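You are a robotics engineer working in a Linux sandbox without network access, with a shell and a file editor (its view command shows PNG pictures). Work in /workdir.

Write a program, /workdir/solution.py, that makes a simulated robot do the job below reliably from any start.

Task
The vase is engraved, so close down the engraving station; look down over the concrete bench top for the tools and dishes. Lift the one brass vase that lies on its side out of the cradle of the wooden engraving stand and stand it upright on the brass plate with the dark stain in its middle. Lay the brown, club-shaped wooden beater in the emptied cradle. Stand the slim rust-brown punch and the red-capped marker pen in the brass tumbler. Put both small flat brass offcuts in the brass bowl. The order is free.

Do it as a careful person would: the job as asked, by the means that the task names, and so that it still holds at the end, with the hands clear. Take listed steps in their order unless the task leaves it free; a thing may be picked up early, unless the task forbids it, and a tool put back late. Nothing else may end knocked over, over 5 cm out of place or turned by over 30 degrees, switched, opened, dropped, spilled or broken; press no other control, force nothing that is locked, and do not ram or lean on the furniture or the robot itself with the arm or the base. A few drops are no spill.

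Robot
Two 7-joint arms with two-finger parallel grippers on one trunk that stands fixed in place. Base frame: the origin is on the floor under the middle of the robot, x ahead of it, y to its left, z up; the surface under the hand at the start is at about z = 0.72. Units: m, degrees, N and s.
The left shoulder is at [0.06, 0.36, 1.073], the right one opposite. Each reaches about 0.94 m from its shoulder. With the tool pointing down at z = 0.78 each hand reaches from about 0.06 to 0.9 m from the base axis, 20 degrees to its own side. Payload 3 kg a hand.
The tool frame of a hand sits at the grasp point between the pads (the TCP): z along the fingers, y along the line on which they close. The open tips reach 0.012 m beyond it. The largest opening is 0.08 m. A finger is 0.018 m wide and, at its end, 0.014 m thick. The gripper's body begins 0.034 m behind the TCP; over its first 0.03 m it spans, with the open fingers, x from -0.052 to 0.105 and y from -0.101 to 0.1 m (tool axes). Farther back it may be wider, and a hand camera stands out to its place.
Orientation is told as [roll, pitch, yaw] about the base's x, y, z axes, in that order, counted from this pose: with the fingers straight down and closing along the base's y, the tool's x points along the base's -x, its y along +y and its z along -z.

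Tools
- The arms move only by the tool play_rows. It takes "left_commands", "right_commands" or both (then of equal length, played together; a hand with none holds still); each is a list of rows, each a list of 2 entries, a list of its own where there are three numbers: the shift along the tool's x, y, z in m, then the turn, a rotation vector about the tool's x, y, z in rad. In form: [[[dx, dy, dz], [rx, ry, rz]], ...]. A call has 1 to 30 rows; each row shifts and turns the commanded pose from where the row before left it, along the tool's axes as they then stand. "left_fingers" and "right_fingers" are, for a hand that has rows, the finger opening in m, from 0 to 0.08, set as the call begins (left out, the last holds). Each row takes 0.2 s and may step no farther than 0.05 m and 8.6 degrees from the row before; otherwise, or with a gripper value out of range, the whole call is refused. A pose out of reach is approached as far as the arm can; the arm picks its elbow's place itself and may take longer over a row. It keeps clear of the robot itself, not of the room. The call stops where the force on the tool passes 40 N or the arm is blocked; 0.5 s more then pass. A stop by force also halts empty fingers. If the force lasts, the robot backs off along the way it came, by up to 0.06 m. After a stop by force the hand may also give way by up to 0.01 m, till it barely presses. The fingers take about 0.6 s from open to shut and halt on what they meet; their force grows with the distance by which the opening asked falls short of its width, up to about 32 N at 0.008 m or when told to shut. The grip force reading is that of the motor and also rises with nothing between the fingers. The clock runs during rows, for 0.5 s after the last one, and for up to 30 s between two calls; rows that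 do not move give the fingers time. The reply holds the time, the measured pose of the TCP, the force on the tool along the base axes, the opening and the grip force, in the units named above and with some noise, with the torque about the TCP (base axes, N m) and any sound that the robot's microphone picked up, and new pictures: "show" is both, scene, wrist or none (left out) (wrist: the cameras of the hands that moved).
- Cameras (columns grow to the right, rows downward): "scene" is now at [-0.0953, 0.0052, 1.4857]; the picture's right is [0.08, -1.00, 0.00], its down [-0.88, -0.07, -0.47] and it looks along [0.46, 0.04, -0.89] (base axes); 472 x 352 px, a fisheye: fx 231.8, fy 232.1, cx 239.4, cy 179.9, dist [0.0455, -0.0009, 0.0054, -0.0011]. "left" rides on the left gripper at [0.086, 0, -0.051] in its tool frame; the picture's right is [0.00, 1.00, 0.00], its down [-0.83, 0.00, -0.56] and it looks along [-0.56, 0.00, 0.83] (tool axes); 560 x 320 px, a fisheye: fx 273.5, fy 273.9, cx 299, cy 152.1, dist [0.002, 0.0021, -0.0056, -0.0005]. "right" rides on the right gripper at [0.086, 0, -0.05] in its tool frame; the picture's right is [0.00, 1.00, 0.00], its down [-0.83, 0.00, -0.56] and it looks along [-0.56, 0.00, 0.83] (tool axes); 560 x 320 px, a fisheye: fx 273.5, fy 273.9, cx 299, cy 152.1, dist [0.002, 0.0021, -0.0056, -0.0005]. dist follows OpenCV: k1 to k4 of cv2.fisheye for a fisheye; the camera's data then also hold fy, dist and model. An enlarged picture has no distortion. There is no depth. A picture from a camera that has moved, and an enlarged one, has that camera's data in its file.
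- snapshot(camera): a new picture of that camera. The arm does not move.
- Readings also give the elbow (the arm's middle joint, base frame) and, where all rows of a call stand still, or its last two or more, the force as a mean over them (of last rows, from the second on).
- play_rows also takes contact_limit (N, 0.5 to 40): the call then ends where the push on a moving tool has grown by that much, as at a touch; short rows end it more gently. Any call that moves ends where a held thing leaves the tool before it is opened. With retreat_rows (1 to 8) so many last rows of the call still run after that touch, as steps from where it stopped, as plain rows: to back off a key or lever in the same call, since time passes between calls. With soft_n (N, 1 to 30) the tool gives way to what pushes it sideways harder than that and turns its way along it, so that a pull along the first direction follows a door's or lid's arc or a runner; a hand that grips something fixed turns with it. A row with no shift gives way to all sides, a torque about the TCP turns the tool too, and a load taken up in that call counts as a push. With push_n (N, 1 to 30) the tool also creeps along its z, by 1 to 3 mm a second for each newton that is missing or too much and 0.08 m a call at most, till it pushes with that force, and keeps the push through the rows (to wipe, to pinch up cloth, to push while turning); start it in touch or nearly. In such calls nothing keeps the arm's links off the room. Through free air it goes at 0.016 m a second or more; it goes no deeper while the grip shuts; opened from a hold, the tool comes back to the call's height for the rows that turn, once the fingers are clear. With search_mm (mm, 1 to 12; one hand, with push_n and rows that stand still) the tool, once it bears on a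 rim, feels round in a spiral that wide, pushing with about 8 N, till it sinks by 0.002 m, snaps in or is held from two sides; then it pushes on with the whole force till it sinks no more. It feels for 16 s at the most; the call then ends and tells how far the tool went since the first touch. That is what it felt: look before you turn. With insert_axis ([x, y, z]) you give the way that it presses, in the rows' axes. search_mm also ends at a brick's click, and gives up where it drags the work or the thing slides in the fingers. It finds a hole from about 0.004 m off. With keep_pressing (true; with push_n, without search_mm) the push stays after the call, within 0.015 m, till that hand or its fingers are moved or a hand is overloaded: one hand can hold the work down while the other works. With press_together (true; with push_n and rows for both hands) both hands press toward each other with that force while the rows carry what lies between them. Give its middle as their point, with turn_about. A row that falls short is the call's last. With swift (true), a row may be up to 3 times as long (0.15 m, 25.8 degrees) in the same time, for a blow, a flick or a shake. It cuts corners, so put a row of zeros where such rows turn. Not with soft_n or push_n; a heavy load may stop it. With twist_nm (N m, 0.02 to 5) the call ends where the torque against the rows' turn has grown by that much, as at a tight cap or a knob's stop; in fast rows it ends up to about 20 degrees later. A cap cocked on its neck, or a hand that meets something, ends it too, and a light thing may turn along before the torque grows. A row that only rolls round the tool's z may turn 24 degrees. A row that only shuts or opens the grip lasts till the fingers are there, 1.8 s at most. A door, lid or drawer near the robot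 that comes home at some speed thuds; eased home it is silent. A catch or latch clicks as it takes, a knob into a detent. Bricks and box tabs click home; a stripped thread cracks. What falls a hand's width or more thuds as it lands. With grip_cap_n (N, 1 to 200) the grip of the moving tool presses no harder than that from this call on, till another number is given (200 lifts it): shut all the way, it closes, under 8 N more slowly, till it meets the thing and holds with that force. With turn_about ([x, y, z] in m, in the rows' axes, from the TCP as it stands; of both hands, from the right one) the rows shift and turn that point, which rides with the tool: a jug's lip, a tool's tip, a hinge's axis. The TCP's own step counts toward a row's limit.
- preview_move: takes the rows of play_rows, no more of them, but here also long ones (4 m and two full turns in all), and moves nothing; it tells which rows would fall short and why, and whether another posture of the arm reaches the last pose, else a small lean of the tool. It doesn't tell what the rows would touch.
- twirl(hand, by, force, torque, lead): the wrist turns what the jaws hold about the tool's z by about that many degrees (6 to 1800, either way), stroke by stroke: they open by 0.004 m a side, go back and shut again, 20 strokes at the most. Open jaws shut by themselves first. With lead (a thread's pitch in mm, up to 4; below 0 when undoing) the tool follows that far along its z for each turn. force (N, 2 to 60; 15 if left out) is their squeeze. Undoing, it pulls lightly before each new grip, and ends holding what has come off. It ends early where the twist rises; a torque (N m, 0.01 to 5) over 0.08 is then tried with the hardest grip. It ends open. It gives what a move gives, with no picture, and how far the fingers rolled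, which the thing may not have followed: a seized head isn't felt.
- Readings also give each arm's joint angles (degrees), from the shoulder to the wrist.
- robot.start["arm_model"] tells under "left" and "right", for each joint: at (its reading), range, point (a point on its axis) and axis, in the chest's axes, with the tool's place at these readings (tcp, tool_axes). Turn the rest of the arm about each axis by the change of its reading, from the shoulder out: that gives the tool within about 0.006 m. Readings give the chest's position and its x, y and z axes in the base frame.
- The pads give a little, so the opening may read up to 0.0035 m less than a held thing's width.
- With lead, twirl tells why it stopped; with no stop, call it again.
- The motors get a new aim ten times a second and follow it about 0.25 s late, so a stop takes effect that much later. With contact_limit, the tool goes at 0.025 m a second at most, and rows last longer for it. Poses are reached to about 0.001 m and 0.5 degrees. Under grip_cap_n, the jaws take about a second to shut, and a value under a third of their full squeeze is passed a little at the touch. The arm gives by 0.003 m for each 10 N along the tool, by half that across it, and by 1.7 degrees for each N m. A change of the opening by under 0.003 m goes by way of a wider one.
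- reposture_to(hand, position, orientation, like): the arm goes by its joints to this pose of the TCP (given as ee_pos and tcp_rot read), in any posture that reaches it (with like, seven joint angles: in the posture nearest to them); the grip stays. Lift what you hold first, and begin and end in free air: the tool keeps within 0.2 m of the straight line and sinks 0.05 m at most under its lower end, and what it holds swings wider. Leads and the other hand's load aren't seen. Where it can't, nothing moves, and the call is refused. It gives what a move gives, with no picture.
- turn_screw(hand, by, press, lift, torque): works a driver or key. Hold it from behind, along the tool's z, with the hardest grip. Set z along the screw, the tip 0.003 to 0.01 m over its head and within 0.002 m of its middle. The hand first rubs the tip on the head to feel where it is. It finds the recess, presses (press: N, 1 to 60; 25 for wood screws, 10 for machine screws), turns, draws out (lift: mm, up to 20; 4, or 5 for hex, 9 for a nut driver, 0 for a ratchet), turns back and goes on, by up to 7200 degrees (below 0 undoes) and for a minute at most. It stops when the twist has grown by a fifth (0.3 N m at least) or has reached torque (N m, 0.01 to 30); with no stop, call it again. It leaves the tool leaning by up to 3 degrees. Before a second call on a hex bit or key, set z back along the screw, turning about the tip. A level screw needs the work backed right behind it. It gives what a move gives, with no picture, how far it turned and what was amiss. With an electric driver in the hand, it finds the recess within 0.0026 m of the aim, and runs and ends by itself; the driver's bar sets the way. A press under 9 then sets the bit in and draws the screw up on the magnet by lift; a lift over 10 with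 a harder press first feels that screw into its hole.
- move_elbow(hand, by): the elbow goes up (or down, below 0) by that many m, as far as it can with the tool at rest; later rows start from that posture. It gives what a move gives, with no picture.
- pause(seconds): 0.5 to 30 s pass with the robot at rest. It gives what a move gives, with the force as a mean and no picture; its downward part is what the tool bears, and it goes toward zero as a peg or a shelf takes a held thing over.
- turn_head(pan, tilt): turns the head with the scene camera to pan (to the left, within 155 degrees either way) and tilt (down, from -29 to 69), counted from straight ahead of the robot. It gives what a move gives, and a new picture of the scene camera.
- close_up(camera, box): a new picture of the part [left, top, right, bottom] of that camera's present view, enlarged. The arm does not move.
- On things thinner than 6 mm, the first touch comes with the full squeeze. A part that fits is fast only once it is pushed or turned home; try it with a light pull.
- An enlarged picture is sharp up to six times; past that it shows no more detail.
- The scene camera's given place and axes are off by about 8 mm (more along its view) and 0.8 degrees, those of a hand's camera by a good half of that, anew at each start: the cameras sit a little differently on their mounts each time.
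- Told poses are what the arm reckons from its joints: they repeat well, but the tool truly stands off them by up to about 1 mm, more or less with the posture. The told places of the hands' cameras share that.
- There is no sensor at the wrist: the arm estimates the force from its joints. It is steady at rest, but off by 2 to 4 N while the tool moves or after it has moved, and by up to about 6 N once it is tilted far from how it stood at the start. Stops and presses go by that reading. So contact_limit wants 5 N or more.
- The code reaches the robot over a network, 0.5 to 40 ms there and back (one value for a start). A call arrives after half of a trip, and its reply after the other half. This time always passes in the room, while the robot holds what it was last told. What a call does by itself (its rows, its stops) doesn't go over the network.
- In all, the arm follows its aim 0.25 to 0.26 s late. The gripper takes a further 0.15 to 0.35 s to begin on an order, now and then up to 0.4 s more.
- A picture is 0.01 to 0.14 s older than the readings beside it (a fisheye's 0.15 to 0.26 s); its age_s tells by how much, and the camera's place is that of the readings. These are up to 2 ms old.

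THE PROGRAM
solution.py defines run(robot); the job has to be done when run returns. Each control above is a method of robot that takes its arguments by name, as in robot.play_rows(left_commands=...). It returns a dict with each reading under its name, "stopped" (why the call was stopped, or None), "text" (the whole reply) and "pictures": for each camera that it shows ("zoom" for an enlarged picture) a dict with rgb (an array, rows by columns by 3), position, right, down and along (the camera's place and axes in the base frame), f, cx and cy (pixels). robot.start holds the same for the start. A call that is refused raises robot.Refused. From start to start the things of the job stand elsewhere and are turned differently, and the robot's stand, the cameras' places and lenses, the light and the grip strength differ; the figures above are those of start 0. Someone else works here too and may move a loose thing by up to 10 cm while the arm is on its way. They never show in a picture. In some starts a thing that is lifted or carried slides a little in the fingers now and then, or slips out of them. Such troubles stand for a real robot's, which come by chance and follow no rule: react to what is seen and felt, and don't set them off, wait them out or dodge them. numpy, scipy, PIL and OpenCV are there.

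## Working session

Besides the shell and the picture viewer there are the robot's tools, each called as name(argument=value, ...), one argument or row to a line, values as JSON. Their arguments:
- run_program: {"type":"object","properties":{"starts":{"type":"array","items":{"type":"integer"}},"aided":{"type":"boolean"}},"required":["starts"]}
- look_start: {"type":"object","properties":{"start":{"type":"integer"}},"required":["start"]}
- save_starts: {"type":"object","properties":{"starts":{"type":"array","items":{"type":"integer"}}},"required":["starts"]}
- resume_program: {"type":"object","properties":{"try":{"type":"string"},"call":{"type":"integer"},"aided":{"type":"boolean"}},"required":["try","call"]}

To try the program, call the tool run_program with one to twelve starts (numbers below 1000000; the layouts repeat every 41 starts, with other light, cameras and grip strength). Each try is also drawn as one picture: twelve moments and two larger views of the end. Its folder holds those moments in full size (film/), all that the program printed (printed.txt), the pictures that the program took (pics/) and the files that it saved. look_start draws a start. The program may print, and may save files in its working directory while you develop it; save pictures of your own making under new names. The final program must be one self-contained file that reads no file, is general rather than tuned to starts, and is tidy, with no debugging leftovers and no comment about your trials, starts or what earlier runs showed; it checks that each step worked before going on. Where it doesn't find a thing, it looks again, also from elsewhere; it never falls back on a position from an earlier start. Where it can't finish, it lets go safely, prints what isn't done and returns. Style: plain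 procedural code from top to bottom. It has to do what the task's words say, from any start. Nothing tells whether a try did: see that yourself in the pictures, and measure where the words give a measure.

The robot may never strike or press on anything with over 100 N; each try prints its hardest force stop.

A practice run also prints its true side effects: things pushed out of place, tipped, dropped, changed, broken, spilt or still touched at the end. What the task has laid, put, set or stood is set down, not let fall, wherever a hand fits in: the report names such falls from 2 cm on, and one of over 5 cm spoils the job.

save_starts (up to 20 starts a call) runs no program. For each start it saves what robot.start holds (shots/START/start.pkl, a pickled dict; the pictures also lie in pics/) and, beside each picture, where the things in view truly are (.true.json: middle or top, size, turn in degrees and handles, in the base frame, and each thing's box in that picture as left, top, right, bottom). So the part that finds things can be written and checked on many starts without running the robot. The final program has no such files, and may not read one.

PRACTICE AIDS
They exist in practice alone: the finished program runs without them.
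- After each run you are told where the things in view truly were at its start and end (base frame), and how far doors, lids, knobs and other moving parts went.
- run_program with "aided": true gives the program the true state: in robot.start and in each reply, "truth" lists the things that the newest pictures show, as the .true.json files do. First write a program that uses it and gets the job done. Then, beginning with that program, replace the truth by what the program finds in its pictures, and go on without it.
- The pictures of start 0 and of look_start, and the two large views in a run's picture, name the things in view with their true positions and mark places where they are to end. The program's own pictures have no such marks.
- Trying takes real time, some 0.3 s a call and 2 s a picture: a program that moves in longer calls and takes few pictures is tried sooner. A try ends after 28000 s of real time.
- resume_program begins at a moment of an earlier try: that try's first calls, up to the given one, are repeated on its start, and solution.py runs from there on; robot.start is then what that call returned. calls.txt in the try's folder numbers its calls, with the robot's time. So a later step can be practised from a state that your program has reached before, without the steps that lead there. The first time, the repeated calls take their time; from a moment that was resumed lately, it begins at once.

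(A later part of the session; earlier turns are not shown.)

View /tmp/a.png

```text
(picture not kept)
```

```bash
cd /workdir; cat src/1_head.py src/3_cam.py src/4_find.py
```

```text
"""Close down the engraving station."""
import itertools

import cv2
import numpy as np
from scipy.ndimage import distance_transform_edt
from scipy.optimize import least_squares
from scipy.spatial import cKDTree
from scipy.spatial.transform import Rotation

SIDE = {'left': 1, 'right': -1}
UP = np.array([0.0, 0.0, 1.0])
BENCH = 0.72

now = {}
arms = {}
lenses = {}
mounts = {}
textures = []
ties = []
concrete = {}
things = {}
rests = {}
done = []
unsure = set()
bumps = []
dice = np.random.default_rng(0)


# ------------------------------------------------------------------- cameras

CAMERAS = ('scene', 'left', 'right')
PATCH, SLACK = 16, 22   # half the side of a patch of texture, and how far it is looked for, in cells


def camera_frame(view, fix=None):
    """Place and axes (rows: right, down, along) of a view, with its mount's error taken out."""
    fix = mounts.get(view['camera'], np.zeros(6)) if fix is None else fix
    axes = np.array([view['right'], view['down'], view['along']])
    return view['position'] + fix[:3] @ axes, Rotation.from_rotvec(fix[3:]).as_matrix() @ axes


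def project(view, points):
    """Pixels of base-frame points; what is behind the camera lands far outside the picture."""
    eye, axes = camera_frame(view)
    x, y, z = np.moveaxis((points - eye) @ axes.T, -1, 0)
    if 'dist' in view:
        r = np.maximum(np.hypot(x, y), 1e-9)
        angle = np.minimum(np.arctan2(r, z), 1.5)
        scale = angle * np.polyval([*view['dist'][::-1], 1], angle ** 2) / r
    else:
        scale = 1 / np.maximum(z, 0.01)
    return np.stack([view['cx'] + view['f'] * x * scale, view['cy'] + view.get('fy', view['f']) * y * scale], -1)


def make_view(picture, camera):
    """A picture with its log colours and a mask of the pixels that the robot does not cover."""
    view = dict(picture, camera=camera)
    view['log'] = np.log(picture['rgb'].astype(np.float32) + 10)
    view['free'] = np.ones(picture['rgb'].shape[:2], np.uint8)
    eye, axes = camera_frame(view)
    balls = np.vstack([body_balls(hand) for hand in SIDE])
    balls = balls[(balls[:, :3] - eye) @ axes[2] > balls[:, 3] + 0.03]
    sight = balls[:, :3] - eye
    across = np.cross(sight, axes[1])
    around = np.linspace(0, 2 * np.pi, 12, endpoint=False)[:, None, None]
    rims = balls[:, :3] + (balls[:, 3:] + 0.003) * (
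        np.cos(around) * unit(across) + np.sin(around) * unit(np.cross(sight, across)))
    for rim in np.swapaxes(project(view, rims), 0, 1):
        cv2.fillConvexPoly(view['free'], np.clip(rim, -9999, 9999).astype(np.int32), 0)
    return view


def unit(v):
    return v / np.linalg.norm(v, axis=-1, keepdims=True)


def plane_points(origin, half, step):
    """A level grid of points; columns follow x, rows follow y."""
    x, y = (np.arange(-round(h / step), round(h / step) + 1) * step for h in half)
    return origin + np.stack(np.broadcast_arrays(x[None], y[:, None], 0), -1)


def rectify(view, points):
    """The view's log colours at a grid of points, and where it sees them."""
    pixels = project(view, points).astype(np.float32)
    seen = cv2.remap(view['free'], pixels, None, cv2.INTER_NEAREST)
    return cv2.remap(view['log'], pixels, None, cv2.INTER_LINEAR, borderMode=cv2.BORDER_REPLICATE), seen > 0


def blur(image, sigma):
    return cv2.GaussianBlur(image, (0, 0), sigma)


def texture(view):
    """A view's frame, the bench's fine texture in it, where whole patches of that are seen, and the rays to it."""
    points = plane_points(np.array([0.48, 0, BENCH]), (0.32, 0.75), 0.0015)
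    colours, seen = rectify(view, points)
    grey = colours.mean(2)
    whole = cv2.erode(seen.astype(np.uint8), np.ones((2 * PATCH + 9,) * 2), borderValue=0)
    eye, axes = camera_frame(view)
    frame = {key: view[key] for key in ('camera', 'position', 'right', 'down', 'along')}
    return frame, np.clip(blur(grey, 1) - blur(grey, 5), -0.04, 0.04), whole, np.float32((points - eye) @ axes.T)


def crest(before, top, after):
    """Where the parabola through three samples peaks, from the middle one."""
    return 0.5 * (before - after) / min(before - 2 * top + after, -1e-9)


def shared_spots(one, other):
    """Pairs of rays along which two views see the same spot of texture."""
    (_, image, whole, rays), (_, other_image, other_whole, other_rays) = one, other
    edge, spots = PATCH + SLACK, []
    for r, c in itertools.product(*(range(edge, n - edge, 20) for n in image.shape)):
        if not (whole[r, c] and other_whole[r, c]):
            continue
        fit = cv2.matchTemplate(other_image[r - edge:r + edge + 1, c - edge:c + edge + 1],
                                image[r - PATCH:r + PATCH + 1, c - PATCH:c + PATCH + 1], cv2.TM_CCOEFF_NORMED)
        row, column = np.unravel_index(fit.argmax(), fit.shape)
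        rivals = cv2.circle(fit.copy(), (int(column), int(row)), 5, -1, -1)
        if fit.max() > max(0.45, rivals.max() + 0.12) and 0 < min(row, column) and max(row, column) < 2 * SLACK:
            across = column + crest(*fit[row, column - 1:column + 2]) - SLACK
            down = row + crest(*fit[row - 1:row + 2, column]) - SLACK
            steps = other_rays[[r, r + 1], [c + 1, c]] - other_rays[r, c]
            spots.append((rays[r, c], other_rays[r, c] + [across, down] @ steps))
    return np.reshape(spots, (-1, 2, 3))


def calibrate(views):
    """Find the cameras' mount errors by making these views and the first ones agree on the bench's texture."""
    for view in views:
        new = texture(view)
        ties.extend((new[0], old[0], shared_spots(new, old)) for old in textures)
        if len(textures) < 5:
            textures.append(new)
    spread = np.tile([0.004] * 3 + [0.007] * 3, 3)

    def on_bench(view, rays, fixes):
        eye, axes = camera_frame(view, fixes[CAMERAS.index(view['camera'])])
        rays = rays @ axes
        return (eye + rays * (BENCH - eye[2]) / rays[:, 2:])[:, :2]

    def misfit(x):
        fixes = (x * spread).reshape(-1, 6)
        gaps = [(on_bench(a, s[:, 0], fixes) - on_bench(b, s[:, 1], fixes)).ravel() for a, b, s in ties if len(s)]
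        return np.concatenate(gaps + [x * 0.0006]) / 0.0006

    x = least_squares(misfit, np.zeros(len(spread)), loss='soft_l1').x
    mounts.update(zip(CAMERAS, (least_squares(misfit, x, loss='cauchy').x * spread).reshape(-1, 6)))


# ------------------------------------------------------ the things' shapes

def circle(count):
    around = np.linspace(0, 2 * np.pi, count, endpoint=False)
    return np.c_[np.cos(around), np.sin(around)]


def spindle(*sections):
    """A round thing along its x axis, from (x, radius, colour up to the next section) in mm."""
    rings = np.array([np.c_[np.full(24, x), r * circle(24)] for x, r, _ in sections]) / 1000
    return [(rings[i:i + 2], sections[i][2]) for i in range(len(rings) - 1)]


def dish(*sections):
    """A brass dish from (depth under the rim, radius) in mm."""
    rings = np.array([np.c_[r * circle(64), np.full(64, -depth)] for depth, r in sections]) / 1000
    return [(rings[i:i + 2], 'brass') for i in range(len(rings) - 1)]


STRIP = [(grid([-0.025, 0.025], [-0.008, 0.008], [-0.006, 0.002]).reshape(2, 4, 3), 'brass')]

# Each thing: its pieces (pairs of rings), the height of its origin over the bench when it lies there,
# and after how many degrees it looks the same.
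SHAPES = {
    'plate': (dish((0, 99), (3, 99), (20, 76)), 0.020, 0),
    'bowl': (dish((0, 57), (15, 54), (30, 47), (42, 37), (50, 26)), 0.050, 0),
    'tumbler': (dish((0, 37), (95, 28)), 0.095, 0),
    'pen': (spindle((-67.5, 8.3, 'red'), (-59, 8.3, 'white'), (21, 9, 'red'), (63, 9, 'red'), (67.5, 6, '')),
            0.009, 360),
    'beater': (spindle((-125, 18, 'wood'), (0, 18, 'wood'), (40, 15.5, 'wood'), (118, 14.5, 'wood'), (125, 8, '')),
               0.016, 360),
    'punch': (spindle((-57.5, 5, 'dark'), (25, 5, 'dark'), (49, 2.7, ''), (57.5, 1.5, '')), 0.005, 360),
    'first offcut': (STRIP, 0.006, 180),
    'second offcut': (STRIP, 0.006, 180),
    'vase': (spindle(*[(x, r, 'brass') for x, r in (
        (-151, 34), (-135, 20), (-115, 15), (-88, 13), (-68, 17), (-48, 14.5), (-30, 16.5), (0, 22.5), (40, 37),
        (65, 41), (88, 37), (118, 25), (140, 33), (151, 37))]), 0.039, 360),
}

# The stand and what stands by it, as boxes: x and y from the cradle's middle along the stand's sides, z from the floor.
FIXTURES = [
    ((-0.228, -0.135, 0.935), (0.24, 0.13, 1.005)),   # the stand's board
    ((-0.165, -0.105, 1.0), (0.22, 0.11, 1.03)),      # its rails
    ((-0.145, -0.095, 0.72), (0.2, 0.09, 0.94)),      # its leg
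    ((-0.165, -0.125, 0.72), (0.2, 0.12, 0.755)),     # its foot
    ((-0.47, 0.32, 0.72), (-0.21, 0.44, 0.75)),       # the slipper
    ((-0.39, 0.35, 0.72), (-0.23, 0.44, 0.77)),       # its straps
    ((-0.41, 0.46, 0.72), (0.05, 0.62, 1.09)),        # the finished vases
    ((-0.14, 0.42, 0.72), (0.0, 0.5, 0.85)),          # the belly of the nearest one
    ((-0.52, 0.6, 0.72), (0.05, 0.86, 1.13)),         # what stands beyond them
    ((-0.12, -1.18, 0.72), (0.03, -0.92, 0.9)),       # the tool rack
]
LARGE = ('vase', 'beater', 'plate', 'bowl', 'tumbler')
CRADLE_SKEW = 13
CRADLED = 1.067   # the height of the vase's axis in the cradle


def rings_of(name):
    """A thing's surface as rings of points, a few millimetres apart."""
    return np.vstack([np.linspace(a, b, int(np.linalg.norm(a[0] - b[0]) / 0.005) + 2) for (a, b), _ in SHAPES[name][0]])


def heading(axes):
    return np.degrees(np.arctan2(axes[1, 0], axes[0, 0]))


def surfaces(*but):
    """Points on each body whose place is known, but for some things."""
    clouds = [np.vstack(rings_of(name)) @ axes.T + centre
              for name, (centre, axes) in things.items() if name in SHAPES and name not in but]
    if 'cradle' in things:
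        stand = turned('z', heading(things['cradle'][1]) - CRADLE_SKEW)
        clouds += [box_points(*box, 0.012) @ stand.T + things['cradle'][0] * [1, 1, 0] for box in FIXTURES]
    return clouds


# ------------------------------------------------------------ finding things

def ramp(x, low, high):
    return np.clip((x - low) / (high - low), 0, 1)


def colour_map(colour, colours, camera, step):
    """How well each cell fits a colour, judged against the concrete as this camera shows it."""
    relative = colours - concrete[camera]
    light, red, yellow = relative.mean(2), relative[..., 0] - relative[..., 1], relative[..., 1] - relative[..., 2]
    if colour == 'brass':
        glint = ramp(colours[..., 1], np.log(235), np.log(260))
        return np.maximum(ramp(yellow - np.maximum(red - 0.1, 0), 0.08, 0.24), 0.8 * glint)
    if colour == 'red':
        return ramp(red, 0.4, 0.8)
    if colour == 'wood':
        return ramp(red, 0.04, 0.15) * ramp(yellow - red, 0.2, 0.05) * ramp(red, 0.8, 0.55)
    disc = cv2.getStructuringElement(cv2.MORPH_ELLIPSE, (int(0.014 / step) * 2 + 1,) * 2)
    if colour == 'white':
        return ramp(cv2.morphologyEx(relative[..., 2].copy(), cv2.MORPH_TOPHAT, disc), 0.15, 0.45)
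    return ramp(cv2.morphologyEx(light, cv2.MORPH_BLACKHAT, disc), 0.3, 0.7) * ramp(yellow, 0.4, 0.2)


def edge_field(image):
    """Edges as complex numbers: the squared gradient, so that their sign does not matter."""
    gradient = cv2.Sobel(image, cv2.CV_32F, 1, 0, scale=1 / 8) + 1j * cv2.Sobel(image, cv2.CV_32F, 0, 1, scale=1 / 8)
    return (np.atleast_3d(gradient) ** 2).sum(2)


def edge_map(colours, sharpness):
    """A picture's edges, with strong ones all of about size 1."""
    smooth = blur(colours, sharpness)
    edges = edge_field(smooth + 1.5 * (smooth - smooth.mean(2, keepdims=True)))
    return edges / (np.abs(edges) + (0.07 / sharpness) ** 2)


def outline(name, angle, eye, step):
    """Masks of a thing, by colour, as an eye sees it against the level plane through its origin."""
    pieces = [(np.vstack(rings) @ turned('z', angle).T, colour) for rings, colour in SHAPES[name][0]]
    pieces = [(eye + (points - eye) * eye[2] / (eye[2] - points[:, 2:]), colour) for points, colour in pieces]
    half = np.ceil((np.abs(np.vstack([points for points, _ in pieces])[:, :2]).max(0) + 0.012) / step).astype(int)
    masks = {}
    for points, colour in pieces:
        mask = masks.setdefault(colour, np.zeros((2 * half[::-1] + 1) * 4, np.uint8))
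        corners = np.round(((points[:, :2] / step + half) * 4 + 1.5) * 16).astype(np.int32)
        cv2.fillConvexPoly(mask, cv2.convexHull(corners), 255, shift=4)
    return {colour: cv2.resize(mask, 2 * half + 1, interpolation=cv2.INTER_AREA).astype(np.float32) / 255
            for colour, mask in masks.items()}


def masked(views, height, *but):
    """The views without the known bodies that come up to about a height, but for some things."""
    clouds = [cloud[::3] for cloud in surfaces(*but) if cloud[:, 2].max() > height - 0.012]
    views = [dict(view, free=view['free'].copy()) for view in views]
    for view, cloud in itertools.product(views, clouds):
        eye, axes = camera_frame(view)
        ahead = cloud[unit(cloud - eye) @ axes[2] > 0.3]
        if len(ahead):
            hull = cv2.convexHull(project(view, ahead).astype(np.int32))
            cv2.fillConvexPoly(view['free'], hull, 0)
            margin = 0.008 * view['f'] / np.linalg.norm(ahead.mean(0) - eye)
            cv2.polylines(view['free'], [hull], True, 0, int(margin) + 1)
    return views


def correlate(image, kernel):
    return cv2.filter2D(np.float32(image), -1, np.float32(kernel), borderType=cv2.BORDER_CONSTANT)


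def match(name, views, origin, half, step, angles, expected=False):
    """How well the thing's outline and colours fit the views, for each angle and place on a level plane.

    A view of only a part of a small thing counts only where the thing is expected."""
    extent = max(np.abs(rings[..., :2]).max() for rings, _ in SHAPES[name][0])
    border = round((extent + 0.035) / step)
    points = plane_points(origin, [h + border * step for h in half], step)
    inner = np.s_[border:-border, border:-border]
    total = np.zeros((len(angles),) + points[inner].shape[:2], np.float32)
    shown = np.zeros_like(total)
    for view in views:
        colours, seen = rectify(view, points)
        eye = camera_frame(view)[0] - origin
        if (seen[inner].mean() < 0.02 and seen.mean() < 0.1) or unit(eye)[2] < 0.25:
            continue
        sharpness = max(0.8, 0.7 * np.linalg.norm(eye) / view['f'] / step)
        edges = seen * edge_map(colours, sharpness)
        maps = {}
        for k, angle in enumerate(angles):
            masks = outline(name, angle, eye if max(half) < 0.2 else 9 * UP, step)
            whole = np.minimum(sum(masks.values()), 1)
            rim = edge_field(blur(whole, 0.6))
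            rim /= np.sqrt(np.abs(rim)) + 1e-6
            rim /= np.abs(rim).sum()
            around = ramp(blur(whole, 0.004 / step), 0.02, 0.1) * (cv2.dilate(whole, None) < 0.1)
            fit = correlate(edges.real, rim.real) + correlate(edges.imag, rim.imag)
            masks.pop('', None)
            for colour, mask in masks.items():
                if colour not in maps:
                    maps[colour] = seen * colour_map(colour, colours, view['camera'], step)
                fit += correlate(maps[colour], mask / mask.sum() - around / around.sum()) / len(masks)
            share = correlate(seen, np.abs(rim))[inner]
            weight = 1 if name in LARGE or expected else ramp(share, 0.5, 0.9)
            total[k] += weight * fit[inner] / 2
            shown[k] += weight * share
    for scores, weights in zip(total, shown):
        scores /= np.maximum(weights + 0.05, 0.6)
    return total, shown, points[inner]


def refine(name, views, origin, angle, expected=False):
    """The best fit close to a rough one: its score, its place, its angle, and how many whole views it rests on."""
    angles = angle + np.arange(-6.0, 7, 2) if SHAPES[name][2] else np.zeros(1)
    step = 0.0015 if name in LARGE else 0.001
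    scores, shown, points = match(name, views, origin, (0.012, 0.012), step, angles, expected)
    best = np.unravel_index(scores.argmax(), scores.shape)
    shift = np.zeros(3)
    for i, size in enumerate(scores.shape):
        if 0 < best[i] < size - 1:
            shift[i] = crest(*scores[best[:i] + (slice(best[i] - 1, best[i] + 2),) + best[i + 1:]])
    return scores[best], points[best[1:]] + step * shift[::-1] * [1, 1, 0], angles[best[0]] + 2 * shift[0], shown[best]


def search(name, views, origin, half, more_views=()):
    """The best few fits of a thing in a part of a level plane, in order. More views help to judge them."""
    angles = np.arange(0, SHAPES[name][2] or 1, 6 if name in LARGE else 10)
    under = ['plate'] * bool(origin[2] > BENCH + SHAPES[name][1] + 0.002)
    views, more_views = (masked(some, origin[2], name, *under) for some in (views, more_views))
    scores, _, points = match(name, views, origin, half, 0.004 if name in LARGE else 0.0025, angles)
    fits, least = [], 0.65 * scores.max()
    while not fits or (len(fits) < 5 and scores.max() > least):
        k, row, column = np.unravel_index(scores.argmax(), scores.shape)
        fits.append(refine(name, views + more_views, points[row, column], angles[k]))
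        alike = np.abs(wrap(angles - angles[k], SHAPES[name][2] or 360)) < 90
        scores[alike[:, None, None] & (np.linalg.norm(points - points[row, column], axis=2) < 0.03)] = -1
    if name in things and abs(things[name][0][2] - origin[2]) < 0.002:
        fits.append(refine(name, views + more_views, things[name][0], heading(things[name][1]), expected=True))
    return sorted(fits, key=lambda fit: -fit[0])


def contour(name, centres, axes, eye):
    """Points round the outline of a round thing in many poses, with their radii, colours and whether they exist."""
    pieces = SHAPES[name][0]
    knots, radii = np.array([rings[0, 0, :2] for rings, _ in pieces] + [pieces[-1][0][1, 0, :2]]).T
    x = np.linspace(knots[0], knots[-1], 24)
    r = np.interp(x, knots, radii)
    along = axes[:, None, :, 0]
    spine = centres[:, None] + x[:, None] * along
    axial = ((eye - spine) * along).sum(2)
    radial = eye - spine - axial[..., None] * along
    cosine = (r + np.gradient(r, x) * axial) / np.linalg.norm(radial, axis=2)
    side = np.arccos(np.clip(cosine, -1, 1))
    front = np.linspace(side[:, -1], 2 * np.pi * (axial[:, -1] > 0) - side[:, -1], 9, axis=1)[:, 1:-1]
    back = np.linspace(2 * np.pi * (axial[:, 0] < 0) - side[:, 0], side[:, 0], 9, axis=1)[:, 1:-1]
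    around = np.hstack([side, front, -side[:, ::-1], back])[..., None]
    i = np.r_[0:24, [23] * 7, 23:-1:-1, [0] * 7]
    facing = unit(radial)[:, i]
    points = spine[:, i] + r[i, None] * (np.cos(around) * facing + np.sin(around) * np.cross(along, facing))
    colours = np.array([colour for _, colour in pieces])[np.searchsorted(knots[1:-1], x[i])]
    return points, r[i], colours, (np.abs(cosine[:, i]) < 1) | (i % 23 == 0)


def sample(image, pixels):
    """A picture's values at pixels given as complex numbers; nothing outside it."""
    return cv2.remap(image, np.float32(pixels.real), np.float32(pixels.imag), cv2.INTER_LINEAR)


def likeness(name, layers, centres, axes, lowest):
    """How well a round thing's outline and colours fit the views, in many poses."""
    total, shown = 0, 0
    for view, edges, maps in layers:
        eye = camera_frame(view)[0]
        points, radii, colours, real = contour(name, centres, axes, eye)
        pixels = project(view, points) @ [1, 1j]
        outward = 1j * np.exp(1j * np.angle(np.roll(pixels, -1, 1) - np.roll(pixels, 1, 1)))
        metre = outward * view['f'] / np.linalg.norm(points - eye, axis=2)
        fit = (sample(edges, pixels) @ [1, -1j] * outward ** 2).real
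        for colour, image in maps.items():
            inside, outside = pixels - metre * np.minimum(0.6 * radii, 0.008), pixels + metre * 0.004
            fit += (sample(image, inside) - sample(image, outside)) * (colours == colour)
        seen = real * (points[..., 2] > lowest) * sample(view['free'], pixels)
        total, shown = total + (fit * seen).mean(1) / 2, shown + seen.mean(1)
    return total / np.maximum(shown + 0.05, 0.6)


def fit_pose(name, views, pose_of, spread, doubt, lowest=0):
    """The changes, each within its spread, for which pose_of gives the pose that fits the views best.

    Doubt is the score that a change by a whole spread has to gain. The score is given too."""
    spread, layers = np.array(spread), []
    for view in views:
        step = np.linalg.norm(pose_of(0 * spread[None])[0] - view['position']) / view['f']
        edges = edge_map(view['log'], max(1, 0.001 / step))
        maps = {colour: np.float32(colour_map(colour, blur(view['log'], 0.8), view['camera'], step))
                for colour in {colour for _, colour in SHAPES[name][0]} - {''}}
        layers.append((view, np.float32(np.dstack([edges.real, edges.imag])), maps))
    changes = dice.uniform(-1, 1, (24000, len(spread))) * dice.choice([0.2, 0.5, 1, 1], (24000, 1))
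    for size in (0.12, 0.08, 0.05, 0.03, 0.015, 0):
        scores = in_parts(lambda some: likeness(name, layers, *pose_of(some), lowest), changes * spread)
        best = np.argsort(doubt * np.linalg.norm(changes, axis=1) - scores)[:50]
        if not size:
            return changes[best[0]] * spread, scores[best[0]]
        steps = size * dice.normal(size=(40, 50, len(spread))) * (np.arange(40) > 0)[:, None, None]
        changes = np.clip(changes[best] + steps, -1, 1).reshape(-1, len(spread))


def learn_concrete(views):
    """Note the bench's colour in each camera."""
    points = plane_points(np.array([0.45, 0, BENCH]), (0.15, 0.4), 0.005)
    for camera in {view['camera'] for view in views}:
        shown = [rectify(view, points) for view in views if view['camera'] == camera]
        concrete[camera] = np.median(np.vstack([colours[seen] for colours, seen in shown]), 0)
```

```bash
cd /workdir; ls tools dev | tr '\n' ' '; cat dev/log1.py; cat runs/043_start994908/pics/241_zoom.json | head -40
```

```text
dev: base.py drop.py drop2.py e1.py e2.py e3.py e4.py e5.py e6.py e7.py final_024.py final_027.py final_028.py final_039.py final_042.py log1.py truth1.py  tools: cal.py calls.py cam.py data.py endcheck.py errs.py ev.py fallen.py find1.py find2.py grips.py h256.py holds.py holdtest.py lay.py lib.py mont.py nudges.py pics.py pics2.py plan1.py plan2.py plan3.py replay.py resurvey.py sets.py sheet.py slides.py sub.py tab.py up.py vaseplan.py vis.py 

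# ---- dev: logging only (truth is printed, never used)
import pickle, time, traceback
KEYS={'unfinished brass vase':'vase','tarnished brass plate':'plate','wooden beater':'beater','marker pen':'pen','brass tumbler':'tumbler','engraving punch':'punch','brass bowl':'bowl','stand cradle':'cradle'}
TRUE={}; LOG=[]; _call=call; _print=print; WATCH={}
def say(*a): _print('%.0f'%now['t'],*[np.round(x,3).tolist() if isinstance(x,(np.ndarray,float)) else x for x in a],flush=True)
def print(*a): say('!!',*[str(x)[:110] for x in a])
def call(control,**a):
    try: r=_call(control,**a)
    except Exception as e:
        say('REFUSED',str(e)[:40]); raise
    seen={}
    for t in r.get('truth') or []:
        k=KEYS.get(t['name'])
        if t['name']=='brass offcut': k='first offcut' if t['size'][0]>0.05 else 'second offcut'
        if k: seen[k]=t
    for k,t in seen.items():
        if k in TRUE and k not in WATCH.get('free',()) and 'centre' in t:
            d=np.subtract(t['centre'],TRUE[k]['centre'])
            if np.linalg.norm(d)>0.008 and k not in done: say('TRUE MOVE',k,d,t['tilt'])
        elif k in TRUE and 'centre' in t:
            d=np.subtract(t['centre'],TRUE[k]['centre'])
            if np.linalg.norm(d)>0.015 and abs(d[2])<0.002 and t['centre'][2]<0.76: say('TARGET MOVE',k,d)
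    TRUE.update(seen)
    LOG.append(('call',a,{k:v for k,v in r.items() if k not in('text','truth')},seen))
    if r['stopped'] and 'as much as was asked' not in r['stopped']: say('STOP',r['stopped'][:90])
    return r
def mark(*a): LOG.append(('mark',a,dict(things),list(done),dict(mounts),dict(concrete)))
def tr(n):
    ks=[k for k in TRUE if k==n or ('offcut' in k and 'offcut' in n)]
    return min((TRUE[k] for k in ks),key=lambda t:np.linalg.norm(np.subtract(t.get('centre',t.get('top')),things[n][0])),default=None)
def off(n):
    t=tr(n)
    return 0 if t is None else np.linalg.norm(np.subtract(t.get('centre',t.get('top')),things[n][0])[:2])*1000
def wrap_(f,before=None,after=None):
    def g(*a,**k):
        if before: before(*a,**k)
        r=f(*a,**k)
        if after: after(r,*a,**k)
        return r
    return g
def a_survey(r,robot,v):
    mark('end'); say('survey',' '.join('%s:%.0f'%(n[:4],off(n)) for n in things if off(n)>4.5),'MISSING' if set(SHAPES)-set(things) else '',*(set(SHAPES)-set(things)),*unsure)
survey=wrap_(survey,lambda *a:mark('survey'),a_survey)
def a_around(r,robot,hand,point,but=None):
    mark('end'); bad=['%s:%.0f'%(n,off(n)) for n in things if n not in done and n!=but and off(n)>6]
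    if bad: say('OFF',*bad)
    if but and GOALS[but] not in r[1]+['cradle'] and not WATCH['spot']: say('goal unseen',but)
look_around=wrap_(look_around,lambda robot,hand,point,but=None:mark('goal' if but else 'around',WATCH['name'],hand,WATCH.get('hold'),WATCH.get('spot')),a_around)
def b_carry(robot,plan):
    WATCH.update(name=plan['name'],free=[k for k in TRUE if k==plan['name'] or ('offcut' in k and 'offcut' in plan['name'])],spot=plan['spot'])
    say(plan['name'].split()[0],plan['hand'][0]+(' SPOT' if plan['spot'] else ''),'%.1f'%plan['cost']); mark('plan',plan)
carry_out=wrap_(carry_out,b_carry)
set_down=wrap_(set_down,lambda robot,name,hand,hold,spot:WATCH.update(hold=hold.copy(),spot=spot),lambda r,robot,name,*a:r or say('again',name))
def a_hold(r,name,hand,hold,views):
    t=tr(name)
    if t:
        e0,e1=[np.linalg.norm(held(h,*pose(hand))[0]-t['centre'])*1000 for h in(hold,r)]
        if max(e0,e1)>5: say('hold',name,'%.0f->%.0f'%(e0,e1),'dp %.0f'%(r[2]-hold[2]),now[hand+'_width'])
measure_hold=wrap_(measure_hold,None,a_hold)
_in_place=in_place
def in_place(name,views):
    r=_in_place(name,views); t=tr(name)
    if not r or off(name)>8: say('in_place',name,r,'%.0f'%off(name),t and (t['centre'],t['tilt']))
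    return r
has_gone=wrap_(has_gone,lambda robot,dish:mark('gone',dish),lambda r,robot,dish:(r or off(dish)>6) and say('gone',dish,r,'%.0f'%off(dish)))
let_go=wrap_(let_go,None,lambda r,robot,name,hand:mark('after',name))
_run=run
def run(robot):
    WATCH['t0']=time.time()
    try: _run(robot)
    except Exception: _print(traceback.format_exc()[-900:])
    finally:
        mark('end'); pickle.dump((robot.start,LOG),open('log.pkl','wb')); say('real %.0f'%(time.time()-WATCH['t0']),len(done))
{"position": [0.299, 0.7146, 1.2656], "right": [0.9517, 0.3068, 0.0031], "down": [0.1677, -0.5288, 0.832], "along": [0.2569, -0.7913, -0.5548], "f": 1014.0, "cx": 350.1, "cy": 218.5, "age_s": 0.199}
```

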